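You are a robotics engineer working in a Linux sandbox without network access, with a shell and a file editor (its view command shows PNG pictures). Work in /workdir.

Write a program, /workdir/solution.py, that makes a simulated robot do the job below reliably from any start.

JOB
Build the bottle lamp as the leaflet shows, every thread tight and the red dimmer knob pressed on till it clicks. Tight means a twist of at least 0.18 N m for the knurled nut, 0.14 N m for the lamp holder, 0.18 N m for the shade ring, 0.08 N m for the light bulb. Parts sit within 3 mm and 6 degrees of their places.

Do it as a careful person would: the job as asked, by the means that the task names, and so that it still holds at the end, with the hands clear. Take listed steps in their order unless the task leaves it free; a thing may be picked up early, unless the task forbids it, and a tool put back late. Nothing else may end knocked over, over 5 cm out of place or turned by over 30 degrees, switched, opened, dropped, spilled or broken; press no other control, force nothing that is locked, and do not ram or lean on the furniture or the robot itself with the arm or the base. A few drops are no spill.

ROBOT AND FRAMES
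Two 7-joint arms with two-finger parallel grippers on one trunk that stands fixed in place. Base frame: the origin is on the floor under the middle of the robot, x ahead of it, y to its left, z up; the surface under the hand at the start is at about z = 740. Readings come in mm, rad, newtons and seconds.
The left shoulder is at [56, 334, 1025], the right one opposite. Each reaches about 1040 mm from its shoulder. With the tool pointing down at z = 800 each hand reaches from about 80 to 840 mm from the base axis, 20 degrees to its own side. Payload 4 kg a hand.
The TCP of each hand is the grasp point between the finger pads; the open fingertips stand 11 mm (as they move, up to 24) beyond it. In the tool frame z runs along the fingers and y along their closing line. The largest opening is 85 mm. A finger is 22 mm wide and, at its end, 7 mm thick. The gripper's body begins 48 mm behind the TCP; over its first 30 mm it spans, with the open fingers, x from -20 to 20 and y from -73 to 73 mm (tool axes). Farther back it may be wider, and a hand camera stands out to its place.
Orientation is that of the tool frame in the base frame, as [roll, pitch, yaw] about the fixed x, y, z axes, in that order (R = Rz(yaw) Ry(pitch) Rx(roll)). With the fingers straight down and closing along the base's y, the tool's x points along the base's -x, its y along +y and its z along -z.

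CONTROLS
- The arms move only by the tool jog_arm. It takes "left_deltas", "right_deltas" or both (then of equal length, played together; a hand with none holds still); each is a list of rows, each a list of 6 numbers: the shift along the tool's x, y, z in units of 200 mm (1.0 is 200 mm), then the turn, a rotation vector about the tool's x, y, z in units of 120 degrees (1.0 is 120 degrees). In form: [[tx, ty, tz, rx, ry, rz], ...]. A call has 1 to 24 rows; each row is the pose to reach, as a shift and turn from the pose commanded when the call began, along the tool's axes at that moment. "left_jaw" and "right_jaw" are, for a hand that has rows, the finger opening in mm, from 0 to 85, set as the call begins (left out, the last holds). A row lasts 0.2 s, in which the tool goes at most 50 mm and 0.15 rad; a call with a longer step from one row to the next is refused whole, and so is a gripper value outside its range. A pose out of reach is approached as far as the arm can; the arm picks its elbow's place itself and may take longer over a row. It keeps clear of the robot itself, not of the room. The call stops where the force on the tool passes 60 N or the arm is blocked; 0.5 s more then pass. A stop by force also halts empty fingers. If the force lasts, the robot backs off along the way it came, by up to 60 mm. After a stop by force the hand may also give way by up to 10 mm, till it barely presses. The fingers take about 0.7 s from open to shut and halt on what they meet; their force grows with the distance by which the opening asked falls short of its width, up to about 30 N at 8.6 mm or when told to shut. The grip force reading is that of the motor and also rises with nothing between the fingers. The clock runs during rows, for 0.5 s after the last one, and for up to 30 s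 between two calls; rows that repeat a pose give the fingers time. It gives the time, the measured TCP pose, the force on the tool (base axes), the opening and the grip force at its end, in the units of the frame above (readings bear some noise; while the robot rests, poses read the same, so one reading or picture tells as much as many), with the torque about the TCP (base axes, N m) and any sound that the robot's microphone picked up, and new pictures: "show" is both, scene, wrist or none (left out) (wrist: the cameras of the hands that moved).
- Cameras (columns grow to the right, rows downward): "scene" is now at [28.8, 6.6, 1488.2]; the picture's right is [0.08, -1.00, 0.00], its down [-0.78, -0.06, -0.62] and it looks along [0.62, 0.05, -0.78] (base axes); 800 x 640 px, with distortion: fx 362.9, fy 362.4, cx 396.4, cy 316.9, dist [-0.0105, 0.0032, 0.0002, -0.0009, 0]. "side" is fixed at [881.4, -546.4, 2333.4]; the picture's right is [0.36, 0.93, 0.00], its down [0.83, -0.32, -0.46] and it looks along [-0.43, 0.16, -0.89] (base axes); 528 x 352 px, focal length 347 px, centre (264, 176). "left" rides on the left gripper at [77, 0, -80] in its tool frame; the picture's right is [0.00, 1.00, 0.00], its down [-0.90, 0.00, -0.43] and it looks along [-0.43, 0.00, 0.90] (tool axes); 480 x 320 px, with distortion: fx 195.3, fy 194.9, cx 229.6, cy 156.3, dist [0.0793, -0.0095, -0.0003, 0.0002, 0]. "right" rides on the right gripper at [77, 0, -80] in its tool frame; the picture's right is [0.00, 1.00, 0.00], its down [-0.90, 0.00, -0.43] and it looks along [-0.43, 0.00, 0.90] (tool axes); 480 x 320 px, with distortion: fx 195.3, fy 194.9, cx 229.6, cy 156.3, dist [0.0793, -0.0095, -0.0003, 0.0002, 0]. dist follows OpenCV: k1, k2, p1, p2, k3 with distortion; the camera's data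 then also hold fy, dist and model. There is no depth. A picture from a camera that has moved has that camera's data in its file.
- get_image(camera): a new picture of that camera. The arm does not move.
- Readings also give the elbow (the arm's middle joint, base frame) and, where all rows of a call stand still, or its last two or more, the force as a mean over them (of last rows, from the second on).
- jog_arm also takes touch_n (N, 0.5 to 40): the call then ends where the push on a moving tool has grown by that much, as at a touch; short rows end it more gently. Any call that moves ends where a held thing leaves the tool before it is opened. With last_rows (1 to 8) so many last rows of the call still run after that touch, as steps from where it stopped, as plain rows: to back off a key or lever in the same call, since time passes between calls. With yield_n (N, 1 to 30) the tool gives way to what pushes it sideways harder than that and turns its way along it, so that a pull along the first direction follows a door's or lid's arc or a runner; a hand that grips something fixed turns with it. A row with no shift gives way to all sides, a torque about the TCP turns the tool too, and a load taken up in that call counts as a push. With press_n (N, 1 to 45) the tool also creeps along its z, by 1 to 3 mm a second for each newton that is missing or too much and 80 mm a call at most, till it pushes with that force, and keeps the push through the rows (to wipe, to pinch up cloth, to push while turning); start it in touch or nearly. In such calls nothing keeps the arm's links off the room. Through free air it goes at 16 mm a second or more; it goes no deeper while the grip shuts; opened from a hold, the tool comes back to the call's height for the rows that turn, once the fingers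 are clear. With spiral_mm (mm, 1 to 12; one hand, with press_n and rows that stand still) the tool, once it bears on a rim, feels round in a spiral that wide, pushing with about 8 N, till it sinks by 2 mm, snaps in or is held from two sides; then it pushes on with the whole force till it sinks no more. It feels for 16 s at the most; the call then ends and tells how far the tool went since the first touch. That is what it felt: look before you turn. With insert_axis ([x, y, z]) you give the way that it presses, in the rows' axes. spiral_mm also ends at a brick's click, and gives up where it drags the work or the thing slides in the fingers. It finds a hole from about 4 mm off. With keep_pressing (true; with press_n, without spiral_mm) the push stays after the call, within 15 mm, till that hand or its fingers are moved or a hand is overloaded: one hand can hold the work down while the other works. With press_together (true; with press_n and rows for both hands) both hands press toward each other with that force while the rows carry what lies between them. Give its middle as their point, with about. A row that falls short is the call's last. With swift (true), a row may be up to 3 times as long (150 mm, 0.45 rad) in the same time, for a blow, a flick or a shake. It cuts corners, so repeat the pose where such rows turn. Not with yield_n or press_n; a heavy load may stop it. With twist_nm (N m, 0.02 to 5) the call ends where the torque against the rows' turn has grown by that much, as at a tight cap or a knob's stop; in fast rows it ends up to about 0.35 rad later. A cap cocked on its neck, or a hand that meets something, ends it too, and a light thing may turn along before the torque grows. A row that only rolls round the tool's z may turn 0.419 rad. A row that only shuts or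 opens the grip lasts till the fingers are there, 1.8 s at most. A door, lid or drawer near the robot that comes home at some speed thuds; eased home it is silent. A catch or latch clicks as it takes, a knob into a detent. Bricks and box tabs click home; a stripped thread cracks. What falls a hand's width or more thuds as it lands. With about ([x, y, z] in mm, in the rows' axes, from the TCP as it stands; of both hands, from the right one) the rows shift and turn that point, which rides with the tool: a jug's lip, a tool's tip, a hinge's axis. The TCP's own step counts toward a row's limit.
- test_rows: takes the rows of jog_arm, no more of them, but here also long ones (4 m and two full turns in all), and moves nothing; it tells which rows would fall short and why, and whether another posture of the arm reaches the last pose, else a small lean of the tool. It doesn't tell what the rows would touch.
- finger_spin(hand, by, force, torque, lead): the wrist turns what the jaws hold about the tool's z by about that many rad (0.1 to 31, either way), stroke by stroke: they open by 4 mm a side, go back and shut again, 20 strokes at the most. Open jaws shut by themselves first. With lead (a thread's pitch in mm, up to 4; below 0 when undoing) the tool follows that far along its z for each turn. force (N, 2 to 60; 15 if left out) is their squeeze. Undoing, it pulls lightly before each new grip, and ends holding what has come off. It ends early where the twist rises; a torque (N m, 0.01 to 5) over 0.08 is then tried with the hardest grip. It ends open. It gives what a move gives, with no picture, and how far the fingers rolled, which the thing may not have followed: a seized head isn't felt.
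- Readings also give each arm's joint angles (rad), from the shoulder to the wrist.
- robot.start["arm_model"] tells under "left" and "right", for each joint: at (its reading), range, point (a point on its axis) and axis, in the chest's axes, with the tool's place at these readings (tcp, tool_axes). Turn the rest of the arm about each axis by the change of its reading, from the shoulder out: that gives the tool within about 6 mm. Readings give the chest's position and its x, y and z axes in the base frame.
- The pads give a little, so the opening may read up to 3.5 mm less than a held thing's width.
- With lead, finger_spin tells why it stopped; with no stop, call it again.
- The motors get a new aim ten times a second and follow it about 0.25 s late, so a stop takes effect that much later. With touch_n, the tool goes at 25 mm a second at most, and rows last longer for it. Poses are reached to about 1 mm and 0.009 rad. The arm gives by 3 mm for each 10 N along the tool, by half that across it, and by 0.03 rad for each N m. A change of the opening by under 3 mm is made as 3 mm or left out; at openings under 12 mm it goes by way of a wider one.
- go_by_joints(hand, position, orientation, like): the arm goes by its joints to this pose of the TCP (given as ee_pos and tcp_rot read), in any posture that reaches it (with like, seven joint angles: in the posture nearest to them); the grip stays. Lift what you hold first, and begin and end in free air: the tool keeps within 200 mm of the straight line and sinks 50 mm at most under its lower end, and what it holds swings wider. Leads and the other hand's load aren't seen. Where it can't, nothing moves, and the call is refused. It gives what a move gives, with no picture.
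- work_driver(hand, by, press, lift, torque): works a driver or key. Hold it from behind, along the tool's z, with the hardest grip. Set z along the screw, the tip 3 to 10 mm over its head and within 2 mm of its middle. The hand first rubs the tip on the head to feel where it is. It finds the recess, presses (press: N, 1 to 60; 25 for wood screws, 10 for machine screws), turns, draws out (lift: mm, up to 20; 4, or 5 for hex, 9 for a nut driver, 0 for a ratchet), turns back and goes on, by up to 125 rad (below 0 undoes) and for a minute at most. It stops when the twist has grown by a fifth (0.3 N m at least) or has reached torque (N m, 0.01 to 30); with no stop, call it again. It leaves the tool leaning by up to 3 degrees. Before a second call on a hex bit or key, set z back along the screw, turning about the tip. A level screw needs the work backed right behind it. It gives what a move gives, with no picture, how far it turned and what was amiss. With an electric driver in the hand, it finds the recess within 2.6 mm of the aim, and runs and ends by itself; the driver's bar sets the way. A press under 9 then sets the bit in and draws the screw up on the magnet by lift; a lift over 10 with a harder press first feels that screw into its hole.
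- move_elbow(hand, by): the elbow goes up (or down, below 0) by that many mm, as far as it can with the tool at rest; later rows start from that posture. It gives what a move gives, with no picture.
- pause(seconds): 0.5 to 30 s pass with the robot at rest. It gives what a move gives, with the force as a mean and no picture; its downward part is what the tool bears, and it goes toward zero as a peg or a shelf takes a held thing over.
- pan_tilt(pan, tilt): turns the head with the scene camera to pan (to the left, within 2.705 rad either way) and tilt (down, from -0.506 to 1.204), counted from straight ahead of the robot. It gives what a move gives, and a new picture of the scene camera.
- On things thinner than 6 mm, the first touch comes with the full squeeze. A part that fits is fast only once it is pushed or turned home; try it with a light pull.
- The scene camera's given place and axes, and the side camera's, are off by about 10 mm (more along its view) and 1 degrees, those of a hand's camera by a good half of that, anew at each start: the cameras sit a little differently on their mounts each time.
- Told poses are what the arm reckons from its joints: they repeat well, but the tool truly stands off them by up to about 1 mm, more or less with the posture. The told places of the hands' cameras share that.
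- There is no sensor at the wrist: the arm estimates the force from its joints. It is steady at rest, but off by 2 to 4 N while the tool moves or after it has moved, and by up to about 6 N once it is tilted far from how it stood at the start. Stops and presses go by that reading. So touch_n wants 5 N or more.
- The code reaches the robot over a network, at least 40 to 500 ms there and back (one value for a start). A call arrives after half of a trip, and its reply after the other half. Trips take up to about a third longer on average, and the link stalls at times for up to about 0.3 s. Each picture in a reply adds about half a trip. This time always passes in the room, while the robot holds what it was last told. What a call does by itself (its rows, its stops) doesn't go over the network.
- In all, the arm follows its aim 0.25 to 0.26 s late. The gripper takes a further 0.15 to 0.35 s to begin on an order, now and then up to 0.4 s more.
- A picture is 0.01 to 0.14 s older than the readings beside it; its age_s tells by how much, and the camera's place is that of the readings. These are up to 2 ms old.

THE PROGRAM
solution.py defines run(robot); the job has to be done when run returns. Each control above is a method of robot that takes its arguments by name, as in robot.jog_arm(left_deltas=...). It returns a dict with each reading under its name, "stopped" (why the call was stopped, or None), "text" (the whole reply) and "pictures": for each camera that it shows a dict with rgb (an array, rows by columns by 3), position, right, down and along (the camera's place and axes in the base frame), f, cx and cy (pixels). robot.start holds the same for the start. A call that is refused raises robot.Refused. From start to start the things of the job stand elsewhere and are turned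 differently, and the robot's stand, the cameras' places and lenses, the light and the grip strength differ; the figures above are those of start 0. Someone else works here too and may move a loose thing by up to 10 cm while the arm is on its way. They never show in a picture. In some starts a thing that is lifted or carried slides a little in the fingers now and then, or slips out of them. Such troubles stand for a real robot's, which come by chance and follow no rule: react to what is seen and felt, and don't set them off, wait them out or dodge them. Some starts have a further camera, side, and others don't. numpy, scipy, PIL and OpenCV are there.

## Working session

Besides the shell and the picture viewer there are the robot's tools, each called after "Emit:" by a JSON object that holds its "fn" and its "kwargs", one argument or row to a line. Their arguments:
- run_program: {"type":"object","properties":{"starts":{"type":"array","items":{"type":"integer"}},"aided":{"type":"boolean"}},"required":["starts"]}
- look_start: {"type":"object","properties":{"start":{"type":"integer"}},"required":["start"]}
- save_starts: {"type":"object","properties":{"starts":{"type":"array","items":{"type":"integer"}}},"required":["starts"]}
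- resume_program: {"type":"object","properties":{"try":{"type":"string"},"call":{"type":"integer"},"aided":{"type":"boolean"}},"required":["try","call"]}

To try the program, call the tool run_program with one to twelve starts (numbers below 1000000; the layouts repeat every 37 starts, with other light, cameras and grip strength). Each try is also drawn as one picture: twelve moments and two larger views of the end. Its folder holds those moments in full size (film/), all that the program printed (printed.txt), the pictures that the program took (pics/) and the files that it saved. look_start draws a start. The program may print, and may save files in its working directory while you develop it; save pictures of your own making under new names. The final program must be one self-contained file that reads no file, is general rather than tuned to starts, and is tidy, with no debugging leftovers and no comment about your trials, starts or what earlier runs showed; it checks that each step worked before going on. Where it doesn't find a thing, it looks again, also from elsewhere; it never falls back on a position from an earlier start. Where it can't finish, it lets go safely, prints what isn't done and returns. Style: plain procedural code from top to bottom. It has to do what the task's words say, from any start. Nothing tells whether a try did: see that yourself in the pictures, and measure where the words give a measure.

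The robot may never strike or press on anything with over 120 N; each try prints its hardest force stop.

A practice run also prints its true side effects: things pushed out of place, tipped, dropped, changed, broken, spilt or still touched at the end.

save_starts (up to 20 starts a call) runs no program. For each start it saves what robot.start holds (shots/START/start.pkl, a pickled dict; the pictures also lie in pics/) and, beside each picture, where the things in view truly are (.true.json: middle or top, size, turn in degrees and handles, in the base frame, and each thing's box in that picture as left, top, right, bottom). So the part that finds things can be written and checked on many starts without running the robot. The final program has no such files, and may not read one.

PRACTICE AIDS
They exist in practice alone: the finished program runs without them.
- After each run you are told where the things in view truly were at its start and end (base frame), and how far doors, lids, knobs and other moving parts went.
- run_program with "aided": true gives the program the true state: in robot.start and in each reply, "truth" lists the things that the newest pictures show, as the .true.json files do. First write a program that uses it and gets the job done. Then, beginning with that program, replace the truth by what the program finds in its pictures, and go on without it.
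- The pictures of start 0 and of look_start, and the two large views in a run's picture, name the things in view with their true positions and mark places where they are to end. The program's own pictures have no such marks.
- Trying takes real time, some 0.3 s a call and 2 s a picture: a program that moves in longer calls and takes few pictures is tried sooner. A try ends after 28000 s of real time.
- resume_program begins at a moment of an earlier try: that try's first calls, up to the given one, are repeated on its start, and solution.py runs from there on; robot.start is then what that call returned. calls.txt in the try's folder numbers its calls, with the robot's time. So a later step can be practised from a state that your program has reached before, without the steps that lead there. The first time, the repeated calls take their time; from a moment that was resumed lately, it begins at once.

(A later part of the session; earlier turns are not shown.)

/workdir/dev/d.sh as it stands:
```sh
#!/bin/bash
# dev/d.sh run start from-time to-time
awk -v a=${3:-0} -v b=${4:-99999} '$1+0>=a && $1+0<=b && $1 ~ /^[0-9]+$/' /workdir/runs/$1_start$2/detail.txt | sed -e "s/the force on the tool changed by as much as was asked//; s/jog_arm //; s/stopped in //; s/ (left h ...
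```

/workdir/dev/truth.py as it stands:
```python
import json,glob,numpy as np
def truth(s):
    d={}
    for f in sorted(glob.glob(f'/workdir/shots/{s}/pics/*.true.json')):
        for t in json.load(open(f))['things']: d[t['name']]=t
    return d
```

View /workdir/runs/020_start6/film.png

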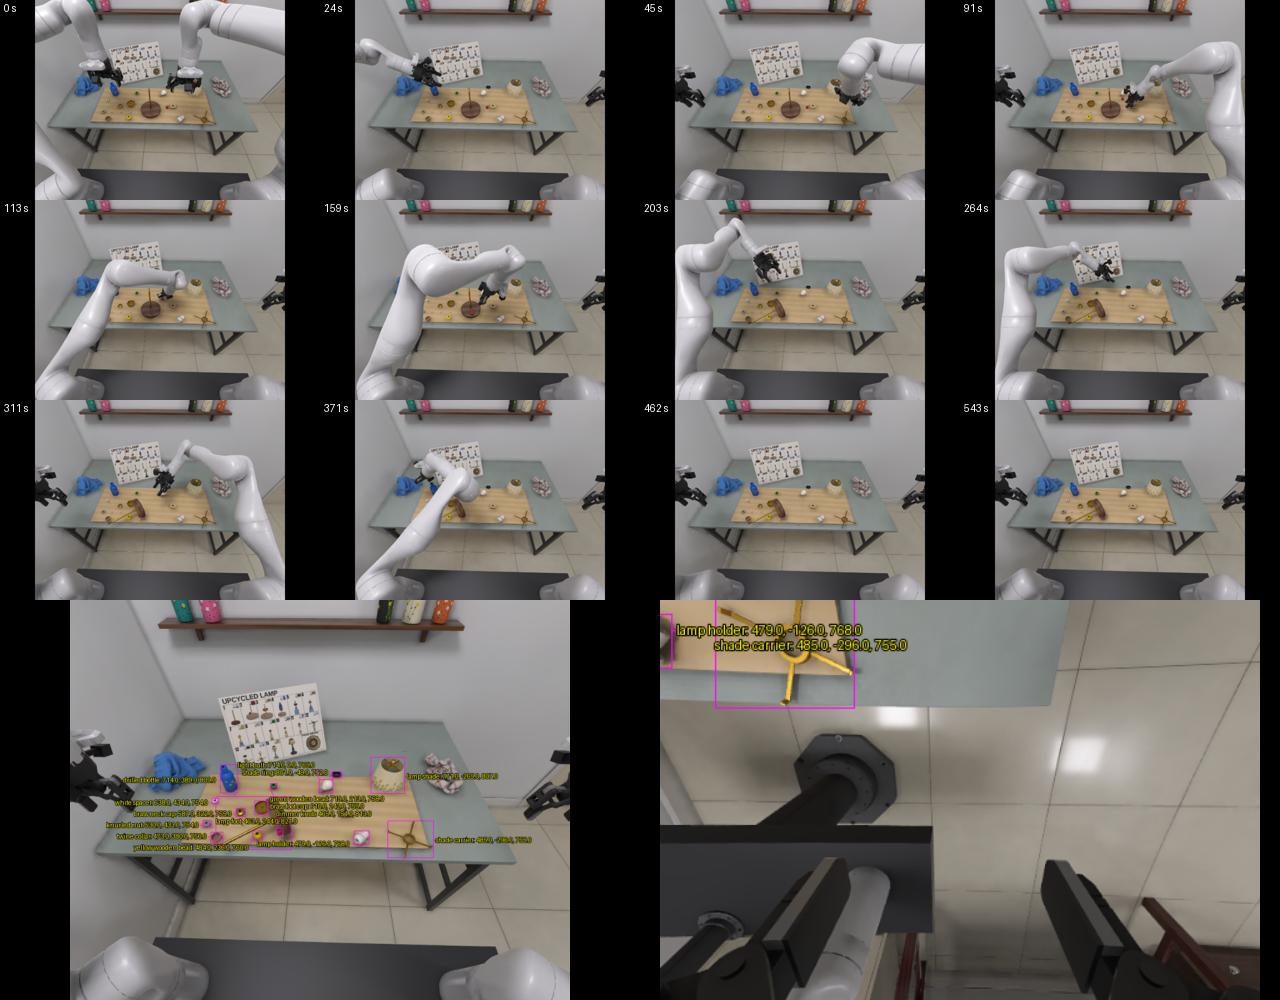

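```bash
cd /workdir; head -c 600 runs/020_start6/calls.txt; echo; awk '{print}' runs/020_start6/calls.txt | grep -n "" | sed -n '62,84p' | cut -c1-260; grep -h "force\b.*stop\|stopped" runs/020_start33/detail.txt | grep -v "as much as was asked\|twist\|sank" | cut -c1-250 | head
```

```text
1 1.3 s jog_arm
2 9.5 s go_by_joints
3 10.3 s jog_arm
4 16.8 s go_by_joints
5 18.7 s jog_arm
6 18.8 s get_image
7 21.2 s jog_arm
8 21.4 s get_image
9 23.7 s jog_arm
10 23.9 s get_image
11 28.9 s jog_arm
12 29.0 s get_image
13 31.7 s jog_arm
14 34.4 s jog_arm
15 34.5 s get_image
16 36.9 s jog_arm
17 37.0 s get_image
18 40.2 s jog_arm
19 40.3 s get_image
20 45.5 s jog_arm
21 45.6 s get_image
22 76.6 s jog_arm
23 79.2 s move_elbow
24 79.3 s get_image
25 81.7 s jog_arm
26 81.8 s get_image
27 86.1 s jog_arm
28 86.2 s get_image
29 90.9 s jog_arm
30 91.1 s get_image
31 97.5 s jog_arm
32 99.3 s move_e
62:62 164.2 s jog_arm
63:63 165.1 s jog_arm
64:64 166.7 s jog_arm
65:65 168.2 s jog_arm
66:66 169.2 s jog_arm
67:67 170.7 s jog_arm
68:68 172.4 s jog_arm
69:69 182.1 s go_by_joints
70:70 183.5 s jog_arm
71:71 183.7 s get_image
72:72 187.2 s jog_arm
73:73 187.3 s get_image
74:74 188.5 s jog_arm
75:75 203.2 s go_by_joints
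76:76 204.6 s jog_arm
77:77 204.8 s get_image
78:78 208.7 s jog_arm
79:79 208.9 s get_image
80:80 211.6 s jog_arm
81:81 213.6 s move_elbow
82:82 213.7 s get_image
83:83 216.6 s jog_arm
84:84 216.8 s get_image
   102       jog_arm {} stopped in row 4 (right hand): the arm was blocked [] [669.5, 82.6, 941.5] F [0.0, -2.1, -9.5] w 10.1
   355       go_by_joints {} stopped (left hand): the force on the tool passed its limit at 65 N (the readings are from afte [] [615.3, 168.3, 984.7] F [-1.3, -1.1, 2.0] w 85.2
```

```bash
cd /workdir; export OMP_NUM_THREADS=1 OPENBLAS_NUM_THREADS=1; for s in 1 3 4 6 7 8 10 15 17 22 28 33; do echo -n "$s: "; grep go_by_joints runs/020_start$s/calls.txt | awk '$2>20{printf "%d ",$2}'; echo -n " elbow:"; grep -c move_elbow runs/020_start$s/calls.txt; done; cat tmp/plan.py; dev/d.sh 020 33 90 125 | head -12;  dev/d.sh 020 33 335 375
```

```text
1: 160 179 724  elbow:15
3: 268  elbow:19
4: 163 205 219 519 572 1233  elbow:16
6: 144 158 182 203  elbow:19
7: 121 134 163 175 315  elbow:14
8: 391  elbow:23
10: 690  elbow:10
15: 146 270 281 1088 1098 1261  elbow:23
17: 408  elbow:14
22: 1293  elbow:16
28: 136 153 178 190 1024  elbow:27
33: 94 107 191 205 232 244 255 305 360 377 547 611 624 642  elbow:7
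exec(open('/workdir/dev/vis.py').read())
from truth import truth
def tool_angles(rot):
    a,r,p=Rotation.from_matrix(rot@np.diag([1.,-1,-1])).as_euler('ZXY',degrees=True);return np.array([a,-p,r]).round()
def world(s):
    fresh(s);T=truth(s);b=T['lamp project board'];set_frame('board',*b['centre'][:2],b['yaw']+90)
    set_frame('leaflet',b['centre'][0]+250,b['centre'][1]+150,0)
    if os.path.exists('/workdir/tmp/parts%d.pkl'%s):STATE['leaflet']=pickle.load(open('/workdir/tmp/parts%d.pkl'%s,'rb'))[1]
    rng=np.random.default_rng(s)
    for n in LOOKS:
        t=T.get(NAMES[n])
        if t is None:print('missing',n);continue
        c=np.array(t['centre'],float)
        if t['tilt']==0:
            c=settled(n,c,UP)[0];STATE['parts'][n]=upright(c,t['yaw'])
        else:STATE['parts'][n]=lying(c,leaning(rng.uniform(0,360),t['tilt']))
    STATE['shaft']=52*level(T['lamp foot']['yaw']-90)
    return T
if __name__=='__main__':
  for s in map(int,sys.argv[1:]):
    world(s);line=[];t0=time.time()
    if not handy(STATE['parts']['foot']['centre']):
        g=plan_grasp('foot',plan_setting)
        m,p,r=plan_setting(g['hand'],'foot',g['hold']);c=carried(g['hold'],r,p)
        line.append('FOOT %s %.0f %s %s->%s %s'%(g['hand'][0],g['merit'],tool_angles(g['rot']),STATE['parts']['foot']['centre'][:2],c['centre'].round(),handy(c['centre'])))
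        note_place('foot',upright(c['centre']))
    for n in STEPS:
        t1=time.time();g=plan_grasp(n,plan_placing)
        if g is None:line.append(n+' NONE')
        else:
            line.append('%s %s %.0f φ%.0f'%(n[:4],g['hand'][0],g['merit'],np.degrees(np.arctan2(g['hold']['axis'][0],-g['hold']['axis'][2])))+(' %.0fs'%(time.time()-t1) if time.time()-t1>4 else ''))
        STATE['parts'][n]=seat_of(n);STATE['built'].append(n)
    print(s,'%.0fs'%(time.time()-t0),' | '.join(line),flush=True)
 96 look #9 r [ 673. 86. 1014.] [-10. 30. 0.] 
 96 track True foot score 0.80 err [1.4 0.8 0.5] tilt 0(0) 
 102 grip True w 10.1 
 102 {} row 4 the arm was blocked [669.5, 82.6, 941.5] F [0.0, -2.1, -9.5] w 10.1
 116 set_down right 
 123 look #10 r [ 452. 152. 1006.] [160. -10. -0.] 
 123 inspect foot score 0.77 err [1.2 1. 0.5] tilt 0(0) 
 335 touch row 3 [575.8, 116.2, 996.9] F [-1.0, -1.3, -1.3] w 25.9
 336 {'press_n': 8.0, 'spiral_mm': 4.0} [' [-0.2, -1.6, -80.2]'] [575.4, 114.5, 916.8] F [-0.6, -1.5, 1.4] w 25.9
 350 lower_part True underside 782.1 
 355 go_by_joints {} stopped the force on the tool passed its limit at 65 N (the readings are from afte [615.3, 168.3, 984.7] F [-1.3, -1.1, 2.0] w 85.2
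 367 look #26 l [510. 243. 900.] [-60. 80. -0.] 
 367 see_lamp err [ 1.6 -1.8 0.5] tilt 0(0) !! 
 367 see_on_lamp rise 0.7 bottle err [ 1.6 -1.8 -0.5] tilt 0(0) !! true [782.0, 902.0] 
 367 STEP collar
```

```bash
cd /workdir && ls && wc -l src/* && cat mk.sh && cat dev/d.sh && ls runs 2>/dev/null | tail -5; ls | head -50
```

```text
dev
mk.sh
pics
runs
shots
solution.py
src
src_bak1
src_bak2
start0
tmp
   115 src/a_base.py
   388 src/b_motion.py
   166 src/c_shapes.py
   279 src/d_vision.py
   116 src/e_calib.py
   242 src/f_find.py
   278 src/g_world.py
   225 src/h_plan.py
   352 src/i_steps.py
  2161 total
#!/bin/bash
# ./mk.sh            -> final program;   ./mk.sh dev/spy.py [more] -> with development additions
cat src/[a-z]_*.py "$@" > solution.py && python3 -c "compile(open('solution.py').read(),'solution.py','exec')"
#!/bin/bash
# dev/d.sh run start from-time to-time
awk -v a=${3:-0} -v b=${4:-99999} '$1+0>=a && $1+0<=b && $1 ~ /^[0-9]+$/' /workdir/runs/$1_start$2/detail.txt | sed -e "s/the force on the tool changed by as much as was asked//; s/jog_arm //; s/stopped in //; s/ (left hand)://; s/ (right hand)://; s/{'touch_n': 6.0}/touch/; s/ it sank and bears again, or is held from two sides/sank/; s/the [a-z]* tool went since the first touch://; s/\[\] //; s/score -1.00 //; s/  */ /g; s/the twist at the wrist rose to the torque asked for/TWIST/" | cut -c1-200
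020_start33
020_start4
020_start6
020_start7
020_start8
dev
mk.sh
pics
runs
shots
solution.py
src
src_bak1
src_bak2
start0
tmp
```

```bash
cd /workdir && cat src/a_base.py src/b_motion.py
```

```text
"""Builds the bottle lamp of the leaflet with two arms and their hand cameras.

Lengths are in mm and angles in degrees unless a name says otherwise.
"""
import itertools
import re

import cv2
import numpy as np
from scipy.optimize import least_squares
from scipy.spatial.transform import Rotation

UP = np.array([0.0, 0.0, 1.0])
HANDS = ("left", "right")
TABLE_Z = 740.0
BOARD_Z = 749.0
BOARD_HALF = (170.0, 430.0)
FOOT_TOP = 777.0
SHAFT_RADIUS = 52.0
TRAVEL_Z = 915.0
HOVER = 12.0

# The leaflet's steps: the height of each part's underside on the lamp, and the top of what it goes onto.
STEPS = {
    "knob": (777.0, 786.0), "cup": (777.0, 978.0), "bottle": (781.5, 978.0), "collar": (873.5, 978.0),
    "cap": (893.5, 978.0), "yellow bead": (906.5, 978.0), "spacer": (928.5, 978.0), "green bead": (938.5, 978.0),
    "nut": (956.5, 978.0), "holder": (970.0, 978.0), "carrier": (992.0, 1022.0), "ring": (1001.0, 1022.0),
    "bulb": (1003.0, 1022.0), "shade": (995.0, 1072.0),
}

# How far each thread runs, its pitch, the twist (N m) for it, and how high above the part's underside the fingertips go.
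THREADS = {"nut": (10.5, 1.5, 0.26, 2.5), "holder": (5.0, 1.5, 0.21, 27.0), "ring": (6.0, 2.0, 0.26, 2.5),
           "bulb": (8.0, 2.5, 0.12, 35.0)}

# The stretch of each part, from its underside, that the pads hold, and the best angle between tool and axis.
GRIPS = {
    "foot": (165, 195, 55), "knob": (3, 14, 25), "cup": (0.5, 12.5, 55), "bottle": (92, 120, 35), "collar": (0.5, 13, 30),
    "cap": (0.5, 9.5, 30), "yellow bead": (9, 13, 30), "spacer": (0.5, 9.5, 30), "green bead": (7, 11, 30),
    "nut": (0.5, 10.5, 20), "holder": (25, 52, 30), "carrier": (0.5, 8.5, 10), "ring": (0.5, 11.5, 20),
    "bulb": (46, 50, 30), "shade": (100, 110, 25),
}

STATE = {}


class StepFailed(Exception):
    """A step did not work out; the caller may try it again."""


class LampMoved(StepFailed):
    """The lamp was found elsewhere than expected, and its new place has been noted."""


# ---------------------------------------------------------------- geometry

def unit(v):
    v = np.asarray(v, float)
    return v / np.maximum(np.linalg.norm(v, axis=-1, keepdims=True), 1e-12)


def wrap(angle):
    return (np.asarray(angle) + 180.0) % 360.0 - 180.0


def heading(v):
    return float(np.degrees(np.arctan2(v[1], v[0])))


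def level(angle):
    return np.array([np.cos(np.radians(angle)), np.sin(np.radians(angle)), 0.0])


def angle_between(a, b):
    return float(np.degrees(np.arccos(np.clip(unit(a) @ unit(b), -1, 1))))


def tool_rot(azimuth, tilt=0.0, roll=0.0):
    """Tool pointing down with its camera toward azimuth; tilt swings the fingers that way."""
    angles = np.stack(np.broadcast_arrays(azimuth, roll, -np.asarray(tilt, float)), -1)
    return Rotation.from_euler("ZXY", angles, degrees=True).as_matrix() @ np.diag([1.0, -1.0, -1.0])


def turned_by(angles):
    """Rotations about the upward direction."""
    return Rotation.from_rotvec(np.radians(angles)[..., None] * UP).as_matrix()


def frame_along(axis, start=UP):
    """The least rotation that takes the direction start to axis."""
    cross = np.cross(start, axis)
    if np.linalg.norm(cross) < 1e-9:
        return np.eye(3) if axis @ start > 0 else np.diag([1.0, -1.0, -1.0])
    return Rotation.from_rotvec(unit(cross) * np.arctan2(np.linalg.norm(cross), axis @ start)).as_matrix()


def leaning(azimuth, tilt):
    return level(azimuth) * np.sin(np.radians(tilt)) + UP * np.cos(np.radians(tilt))


def apart(a, b):
    """Level distance between points."""
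    return np.linalg.norm(np.asarray(a)[..., :2] - np.asarray(b)[..., :2], axis=-1)


def circle(radius, count):
    return radius * np.array([level(angle) for angle in np.arange(count) * 360 / count])


def combinations(*values):
    return [grid.ravel().astype(float) for grid in np.meshgrid(*values, indexing="ij")]


def jitter(count):
    """Noise for the merits of choices, so that a step that is tried again is done in another way."""
    return 3.0 * min(STATE["setbacks"], 3) * STATE["random"].random(count)

# ---------------------------------------------------------------- the robot's calls

def call(control, **arguments):
    """Calls the robot, keeps its readings, and notices a click, a catch letting go, or a part leaving the fingers."""
    reply = getattr(STATE["robot"], control)(**arguments)
    if "left_ee_pos" in reply:
        STATE["reply"] = reply
    for sound in re.findall("snap|click|pop", " ".join(re.findall("^heard.*", reply["text"], re.M))):
        STATE["clicked"] = sound != "pop"
    for hand, hold in list(STATE["held"].items()):
        if opening(hand) < grip_width(hold["name"]) / 2 or hand + " hand): the held thing left" in (reply["stopped"] or ""):
            del STATE["held"][hand]
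            STATE["fallen"].add(hold["name"])
            STATE["lost at"][hold["name"]] = pose(hand)[0]
            raise StepFailed("it slipped out of the fingers")
    return reply


def pose(hand):
    reply = STATE["reply"]
    return (np.array(reply[hand + "_ee_pos"], float),
            Rotation.from_euler("xyz", reply[hand + "_tcp_rot"]).as_matrix())


def opening(hand):
    return float(STATE["reply"][hand + "_grip_width"])


def other_hand(hand):
    return HANDS[1 - HANDS.index(hand)]


def jog(hand, poses, jaw=None, **options):
    """Plays up to 24 poses, each a position and an orientation, in one call."""
    origin, axes = STATE["aim"].get(hand) or pose(hand)
    rows = [np.r_[axes.T @ (p - origin) / 200.0,
                  Rotation.from_matrix(axes.T @ r).as_rotvec() / np.radians(120)].tolist() for p, r in poses]
    options[hand + "_deltas"] = rows
    if jaw is not None:
        options[hand + "_jaw"] = float(np.clip(jaw, 0, 85))
    reply = call("jog_arm", **options)
    position, rot = pose(hand)
    arrived = (np.linalg.norm(position - poses[-1][0]) < 2.5 and not reply["stopped"] and "press_n" not in options
               and Rotation.from_matrix(rot.T @ poses[-1][1]).magnitude() < 0.025)
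    STATE["aim"][hand] = poses[-1] if arrived else None
    return arrived


def aim(hand):
    """The pose that the hand was last told to hold."""
    return STATE["aim"].get(hand) or pose(hand)


def line(start, end, step=45.0, turn=7.5):
    """Evenly spaced poses after start up to end."""
    rotvec = Rotation.from_matrix(start[1].T @ end[1]).as_rotvec()
    count = max(1, int(np.ceil(max(np.linalg.norm(end[0] - start[0]) / step, np.degrees(np.linalg.norm(rotvec)) / turn))))
    return [(start[0] + (end[0] - start[0]) * s, start[1] @ Rotation.from_rotvec(rotvec * s).as_matrix())
            for s in np.arange(1, count + 1) / count]


def play(hand, poses, jaw=None, **options):
    """Plays any number of poses; tells whether the hand got to the last one."""
    for first in range(0, len(poses), 24):
        if not jog(hand, poses[first:first + 24], jaw, **options):
            gap = np.linalg.norm(pose(hand)[0] - poses[first:first + 24][-1][0])
            if STATE["reply"]["stopped"] or gap > 8 or first + 24 >= len(poses):
                return False
        jaw = None
    return True


def move(hand, position, rot=None, jaw=None, step=45.0, **options):
    start = aim(hand)
    end = (np.asarray(position, float), start[1] if rot is None else rot)
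    return play(hand, line(start, end, step), jaw, **options)


def shift(hand, by, **options):
    return move(hand, aim(hand)[0] + np.asarray(by, float), **options)


def set_jaw(hand, width):
    jog(hand, [aim(hand)], width)
    return opening(hand)


# ---------------------------------------------------------------- reach

def arm_model(start, hand):
    model = start["arm_model"][hand]
    chest, axes = np.array(start["chest position"]), np.array(start["chest axes"]).T
    points = np.array(model["point"]) @ axes.T + chest
    tcp = axes @ np.array(model["tcp"]) + chest
    return {"at": np.array(model["at"]), "range": np.array(model["range"]), "points": points, "tcp": tcp,
            "axes": unit(np.array(model["axis"]) @ axes.T),
            "rot": Rotation.from_matrix(axes @ np.array(model["tool_axes"]).T).as_matrix(),
            "shoulder": np.array([points[0, 0], points[0, 1], points[1, 2]]),
            "upper": np.linalg.norm(points[3] - points[1]), "fore": np.linalg.norm(points[5] - points[3]),
            "wrist": np.linalg.norm(tcp - points[5])}


def forward(hand, joints):
    """Tool positions and orientations for rows of joint angles (rad)."""
    arm = STATE["arms"][hand]
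    rots, offsets = np.tile(np.eye(3), (len(joints), 1, 1)), np.zeros((len(joints), 3))
    for point, axis, angles in zip(arm["points"], arm["axes"], (joints - arm["at"]).T):
        turns = Rotation.from_rotvec(axis * angles[:, None]).as_matrix()
        offsets = offsets + (rots @ (point - turns @ point)[..., None])[..., 0]
        rots = rots @ turns
    return rots @ arm["tcp"] + offsets, rots @ arm["rot"]


def elbow_up(hand, positions, rots, flip=1):
    """Elbows, wrists and joint angles (rad) with the elbow at its highest; flip is the sign of joint 6."""
    arm = STATE["arms"][hand]
    wrists = positions - arm["wrist"] * rots[:, :, 2]
    out = wrists - arm["shoulder"]
    span, flat = np.linalg.norm(out, axis=1), np.hypot(out[:, 0], out[:, 1])
    upper, fore = arm["upper"], arm["fore"]
    bend = np.arccos(np.clip((span ** 2 - upper ** 2 - fore ** 2) / (2 * upper * fore), -1, 1))
    lean = np.arctan2(flat, out[:, 2]) - np.arctan2(fore * np.sin(bend), upper + fore * np.cos(bend))
    swing = np.arctan2(out[:, 1], out[:, 0])
    ahead = np.stack([np.cos(swing), np.sin(swing), 0 * swing], 1)
    elbows = arm["shoulder"] + upper * (ahead * np.sin(lean)[:, None] + UP * np.cos(lean)[:, None])
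    forearm = Rotation.from_euler("ZY", np.stack([swing, lean + bend], 1)).as_matrix()
    local = forearm.transpose(0, 2, 1) @ rots @ np.diag([-1.0, -1.0, 1.0])
    pitch = flip * np.arccos(np.clip(local[:, 2, 2], -1, 1))
    twist = np.arctan2(flip * local[:, 1, 2], flip * local[:, 0, 2])
    spin = np.arctan2(flip * local[:, 2, 1], -flip * local[:, 2, 0])
    mirror = 1.0 if hand == "left" else -1.0
    return elbows, wrists, np.stack([-mirror * swing, lean, 0 * lean, bend, mirror * twist, pitch, mirror * spin], 1)


def reach_margin(hand, positions, rots, flip):
    """How far (about rad) each pose stays inside the comfortable joint ranges; below 0 it is not used."""
    _, wrists, joints = elbow_up(hand, positions, rots, flip)
    arm = STATE["arms"][hand]
    span = np.linalg.norm(wrists - arm["shoulder"], axis=1)
    inward = wrists[:, 1] * (-1.0 if hand == "left" else 1.0)
    return np.min([(arm["upper"] + arm["fore"] - 12 - span) / 80, 2.42 - joints[:, 3], 1.95 - np.abs(joints[:, 5]),
                   np.abs(joints[:, 5]) - 0.15, 2.75 - np.abs(joints[:, 6]), 2.5 - np.abs(joints[:, 4]),
                   2.0 - np.abs(joints[:, 0]), joints[:, 1] + 0.7,
                   (np.hypot(wrists[:, 0], wrists[:, 1]) - 230) / 100, (230 - inward) / 100], axis=0)


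def reach_merit(hand, stations, rots):
    """For each orientation, how easily one posture of the arm serves all its stations: up to 10, or -inf."""
    margins = [np.min([reach_margin(hand, positions, rots, flip) for positions in stations], axis=0) for flip in (1, -1)]
    return np.max([np.where(margin > 0, 40 * np.minimum(margin, 0.25) - price, -np.inf)
                   for margin, price in zip(margins, (0, 5))], axis=0)


def joints_now(hand):
    return np.array(STATE["reply"][hand + "_joint angles"], float)


def go_by_joints(hand, position, rot, flip=1):
    STATE["aim"][hand] = None
    try:
        call("go_by_joints", hand=hand, position=position.tolist(),
             orientation=Rotation.from_matrix(rot).as_euler("xyz").tolist(),
             like=elbow_up(hand, position[None], rot[None], flip)[2][0].tolist())
    except STATE["robot"].Refused:
        return False
    return np.linalg.norm(pose(hand)[0] - position) < 5


# ---------------------------------------------------------------- clearance

def fingertip(width):
    """How far the fingertips stand beyond the TCP at this opening."""
    return 24.0 - 57.15 + np.sqrt(57.15 ** 2 - (width / 2 - 5.5) ** 2)


def hand_spheres(width):
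    """Spheres (x, y, z, radius in the tool frame) that stand for the hand; the first 24 are its fingers."""
    half, tip = width / 2, fingertip(width)
    fingers = [(x, side * (half + out), tip - back, radius) for side in (-1, 1)
               for out, back, radius, xs in ((3.7, 3.5, 3.7, (-7.3, 0, 7.3)), (7, 12, 7, (-4.5, 0, 4.5)),
                                             (7, 22, 7.5, (-4.5, 0, 4.5)), (9, 33, 9, (-5, 0, 5))) for x in xs]
    links = [(x, side * y, z, radius) for side in (-1, 1) for x in (-6, 6)
             for y, z, radius in ((half + 14, tip - 47, 13), (half / 2 + 34, tip - 62, 14),
                                  (half / 4 + 48, -60, 15), (half / 2 + 15, -55, 14))]
    body = [(0, y, -68, 20) for y in (-30, 0, 30)] + [(0, 0, -122, 42)] + [(0, 0, z, 47) for z in (-165, -210, -260, -309)]
    box = [(-47, y, z, 12) for y in (-13, 13) for z in (-91, -112)] + [(-54, y, -85, 4) for y in (-18, 0, 18)]
    camera = [(80, y, -100, 21) for y in (-6, 6)] + [(52, 0, -115, 10)] + [(62, y, -156, 22) for y in (-28, 0, 28)]
    return np.array(fingers + links + body + box + camera, float)


def seen_from(thing, points):
    """Level coordinates of points in the frame of the board or the leaflet."""
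    return np.moveaxis((np.asarray(points)[..., :2] - STATE[thing]["centre"]) @ STATE[thing]["axes"], -1, 0)


def floor_height(points):
    """Height of the board or the table under these points."""
    x, y = seen_from("board", points)
    return np.where((np.abs(x) <= BOARD_HALF[0]) & (np.abs(y) <= BOARD_HALF[1]), BOARD_Z, TABLE_Z)


def corner_gap(a, b):
    """Distance from a solid that is bounded two ways, given how far outside each bound a point lies."""
    return np.hypot(np.maximum(a, 0), np.maximum(b, 0)) + np.minimum(np.maximum(a, b), 0)


def post_gaps(centres, radii, posts):
    """Gaps, up to 40, between spheres and upright posts (x, y, radius, bottom, top)."""
    x, y, z = np.moveaxis(centres, -1, 0).astype(np.float32)
    gaps = np.zeros_like(x) + (radii + 40).astype(np.float32)
    near = np.max(radii) + 40
    low, high = centres.reshape(-1, 3).min(0) - near, centres.reshape(-1, 3).max(0) + near
    for px, py, radius, bottom, top in np.asarray(posts, np.float32):
        if low[0] - radius < px < high[0] + radius and low[1] - radius < py < high[1] + radius and low[2] < top and bottom < high[2]:
            gaps = np.minimum(gaps, corner_gap(np.hypot(x - px, y - py) - radius, np.maximum(z - top, bottom - z)))
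    return gaps - radii


def floor_gaps(centres, radii):
    x, y = seen_from("board", centres)
    beside = np.maximum(np.abs(x) - BOARD_HALF[0], np.abs(y) - BOARD_HALF[1])
    return np.minimum(centres[..., 2] - TABLE_Z, corner_gap(beside, centres[..., 2] - BOARD_Z)) - radii


def thing_gaps(centres, radii, posts):
    """Gaps between spheres and the posts, the leaflet, and the cloths at either end of the table."""
    x, y = seen_from("board", centres)
    behind, along = seen_from("leaflet", centres)
    height = centres[..., 2]
    cloths = np.max([np.where(y > 0, 460, 500) - np.abs(y), 50 - x, height - 800], axis=0)
    leaflet = np.max([0.5 * (height - TABLE_Z) - 0.866 * behind - 3, height - 1012, np.abs(along) - 225], axis=0)
    return np.minimum(np.minimum(cloths, leaflet) - radii, post_gaps(centres, radii, posts))


def placed(spheres, positions, rots):
    return positions[:, None] + spheres[:, :3] @ rots.transpose(0, 2, 1), spheres[:, 3]


def hand_gaps(positions, rots, width, posts):
    """Least gaps of the fingers to the floor, of the fingers to things, and of the rest of the hand to either."""
    fingers, rest = (placed(spheres, positions, rots) for spheres in np.split(hand_spheres(width), [24]))
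    return (floor_gaps(*fingers).min(1), thing_gaps(*fingers, posts).min(1),
            np.minimum(floor_gaps(*rest), thing_gaps(*rest, posts)).min(1))


def forearm_gaps(hand, positions, rots, posts):
    elbows, wrists, _ = elbow_up(hand, positions, rots)
    centres = wrists[:, None] + (elbows - wrists)[:, None] * np.array([0.2, 0.4, 0.6, 0.8, 1.0])[:, None]
    return np.minimum(floor_gaps(centres, 62.0), thing_gaps(centres, np.full(5, 62.0), posts)).min(1)


def clearance(hand, positions, rots, width, posts):
    """Least gap of the hand, its load and the forearm to anything."""
    gaps = [*hand_gaps(positions, rots, width, posts), forearm_gaps(hand, positions, rots, posts)]
    if hand in STATE["held"]:
        load = placed(STATE["held"][hand]["spheres"], positions, rots)
        gaps.append(np.minimum(floor_gaps(*load), thing_gaps(*load, posts)).min(1))
    return np.min(gaps, axis=0)


# ---------------------------------------------------------------- travel

def stacked(poses):
    return np.array([p for p, _ in poses]), np.array([r for _, r in poses])


def joint_line(hand, start, end, flips):
    """Closely spaced poses of the tool as the joints go evenly from one pose to the other."""
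    joints = [elbow_up(hand, p[None], r[None], flip)[2][0] for (p, r), flip in zip((start, end), flips)]
    share = np.linspace(0, 1, 8 + int(25 * np.abs(joints[1] - joints[0]).max()))[:, None]
    positions, rots = forward(hand, joints[0] + share * (joints[1] - joints[0]))
    positions += (start[0] - positions[0]) * (1 - share) + (end[0] - positions[-1]) * share
    return list(zip(positions[1:-1], rots[1:-1])) + [end]


def thin_out(start, poses):
    """Poses along the same path, as far apart as rows may be."""
    positions, rots = stacked([start] + poses)
    turns = Rotation.from_matrix(rots[:-1].transpose(0, 2, 1) @ rots[1:]).as_rotvec()
    steps = np.maximum(np.linalg.norm(np.diff(positions, axis=0), axis=1) / 46, np.linalg.norm(turns, axis=1) / 0.138)
    way = np.r_[0, np.cumsum(steps + 1e-9)]
    rows = []
    for mark in np.linspace(0, way[-1], int(np.ceil(way[-1])) + 1)[1:-1]:
        k = np.searchsorted(way, mark) - 1
        share = (mark - way[k]) / (way[k + 1] - way[k])
        rows.append((positions[k] + share * (positions[k + 1] - positions[k]),
                     rots[k] @ Rotation.from_rotvec(share * turns[k]).as_matrix()))
    return rows + [poses[-1]]


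def plan_path(hand, goal, flips, width):
    """A short path in three legs (up, across, down) that is in reach and keeps clear of things."""
    start, posts = aim(hand), obstacles()
    shoulder = STATE["arms"][hand]["shoulder"]
    ends = clearance(hand, *stacked([start, goal]), width, posts)
    far = np.linalg.norm((goal[0] - start[0])[:2]) > 120

    def risk(poses):
        positions, rots = stacked(poses)
        gaps = clearance(hand, positions, rots, width, posts)
        usual = np.minimum(ends[0] - 2 + 0.15 * np.linalg.norm(positions - start[0], axis=1),
                           ends[1] - 2 + 0.15 * np.linalg.norm(positions - goal[0], axis=1))
        if (gaps < np.minimum(usual - 2, 5.0)).any():
            return np.inf
        return 25.0 * max(0.0, (np.minimum(usual, 24.0) - gaps).max())

    def legs(end, flip):
        inward = unit((shoulder - end[0]) * [1, 1, 0])
        back = unit(-end[1][:, 2] * [1, 1, 0])
        lowest = min(0.0, reach_margin(hand, *stacked([end]), flip)[0]) - 0.05
        asides = (0 * UP, 70 * back, 100 * inward, 200 * inward, -100 * inward)
        found = [(0.0, [end])]
        for first in (50 * UP, -50 * end[1][:, 2], *circle(55.0, 8)):
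            for rise, aside in itertools.product((0, 60, 130, 210, 290, 370), asides):
                knee, top = (end[0] + first, end[1]), (end[0] + first + rise * UP + aside, end[1])
                poses = [end] + line(end, knee, 12.0) + line(knee, top, 12.0)
                if top[0][2] < 1260 and reach_margin(hand, *stacked(poses), flip).min() > lowest:
                    found.append((np.linalg.norm(first) + rise + np.linalg.norm(aside) + risk(poses), poses))
            found = [(cost, poses) for cost, poses in found if np.isfinite(cost)]
            if len(found) > 4:
                break
        return [(cost + 4 * far * max(0.0, TRAVEL_Z - poses[-1][0][2]), poses) for cost, poses in found]

    ups, downs = legs(start, flips[0]), legs(goal, flips[1])
    routes = sorted(((a + b + np.linalg.norm(up[-1][0] - down[-1][0]), up, down) for a, up in ups for b, down in downs),
                    key=lambda route: route[0])
    best, best_cost = None, np.inf
    for cost, up, down in routes[:40] + routes[40::max(1, len(routes) // 120)]:
        if cost >= best_cost:
            break
        across = joint_line(hand, up[-1], down[-1], flips)
        cost += risk(across[::2] + across[-1:])
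        if cost < best_cost:
            best, best_cost = (up, across, down[::-1]), cost
    return best


def raise_elbow(hand):
    lack = elbow_up(hand, *stacked([pose(hand)]))[0][0, 2] - STATE["reply"][hand + "_elbow"][2]
    if lack > 25:
        STATE["aim"][hand] = None
        call("move_elbow", hand=hand, by=float(lack + 20))


def travel(hand, position, rot, jaw=None, onward=()):
    """Takes the hand to a pose along a clear path, in a posture that can go on by the onward offsets."""
    goal = (np.asarray(position, float), rot)
    if not STATE["parked"][other_hand(hand)]:
        park(other_hand(hand))
    STATE["parked"][hand] = False
    positions = goal[0] + np.array([0 * UP, *onward])
    margins = {flip: reach_margin(hand, positions, np.array([rot] * len(positions)), flip).min() for flip in (1, -1)}
    for attempt in range(3):
        flip = 1 if joints_now(hand)[5] >= 0 else -1
        flips = (flip, flip if margins[flip] > min(0.1, margins[-flip]) else -flip)
        route = plan_path(hand, goal, flips, max(opening(hand), jaw or 0))
        if route is None:
            raise StepFailed("no clear way for the %s hand" % hand)
        up, across, down = route
        if flips[0] != flips[1] or attempt:
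            if len(up) > 1 or jaw is not None:
                play(hand, thin_out(up[0], up), jaw)
            if not go_by_joints(hand, *across[-1], flips[1]):
                play(hand, thin_out(aim(hand), across))
            arrived = play(hand, thin_out(aim(hand), down))
        else:
            arrived = play(hand, thin_out(up[0], up + across + down), jaw)
        if STATE["reply"]["stopped"]:
            raise StepFailed("the %s hand was stopped on its way" % hand)
        if arrived or np.linalg.norm(pose(hand)[0] - goal[0]) < 4:
            raise_elbow(hand)
            return
    raise StepFailed("the %s hand does not get to its pose" % hand)


def rest_pose(hand):
    return np.array([370.0, 500.0 if hand == "left" else -500.0, 1060.0]), tool_rot(0.0)


def park(hand):
    """Takes a hand out to its side, where it is not in the other one's way."""
    was, STATE["parked"][other_hand(hand)] = STATE["parked"][other_hand(hand)], True
    try:
        travel(hand, *rest_pose(hand))
        STATE["parked"][hand] = True
    finally:
        STATE["parked"][other_hand(hand)] = was
```

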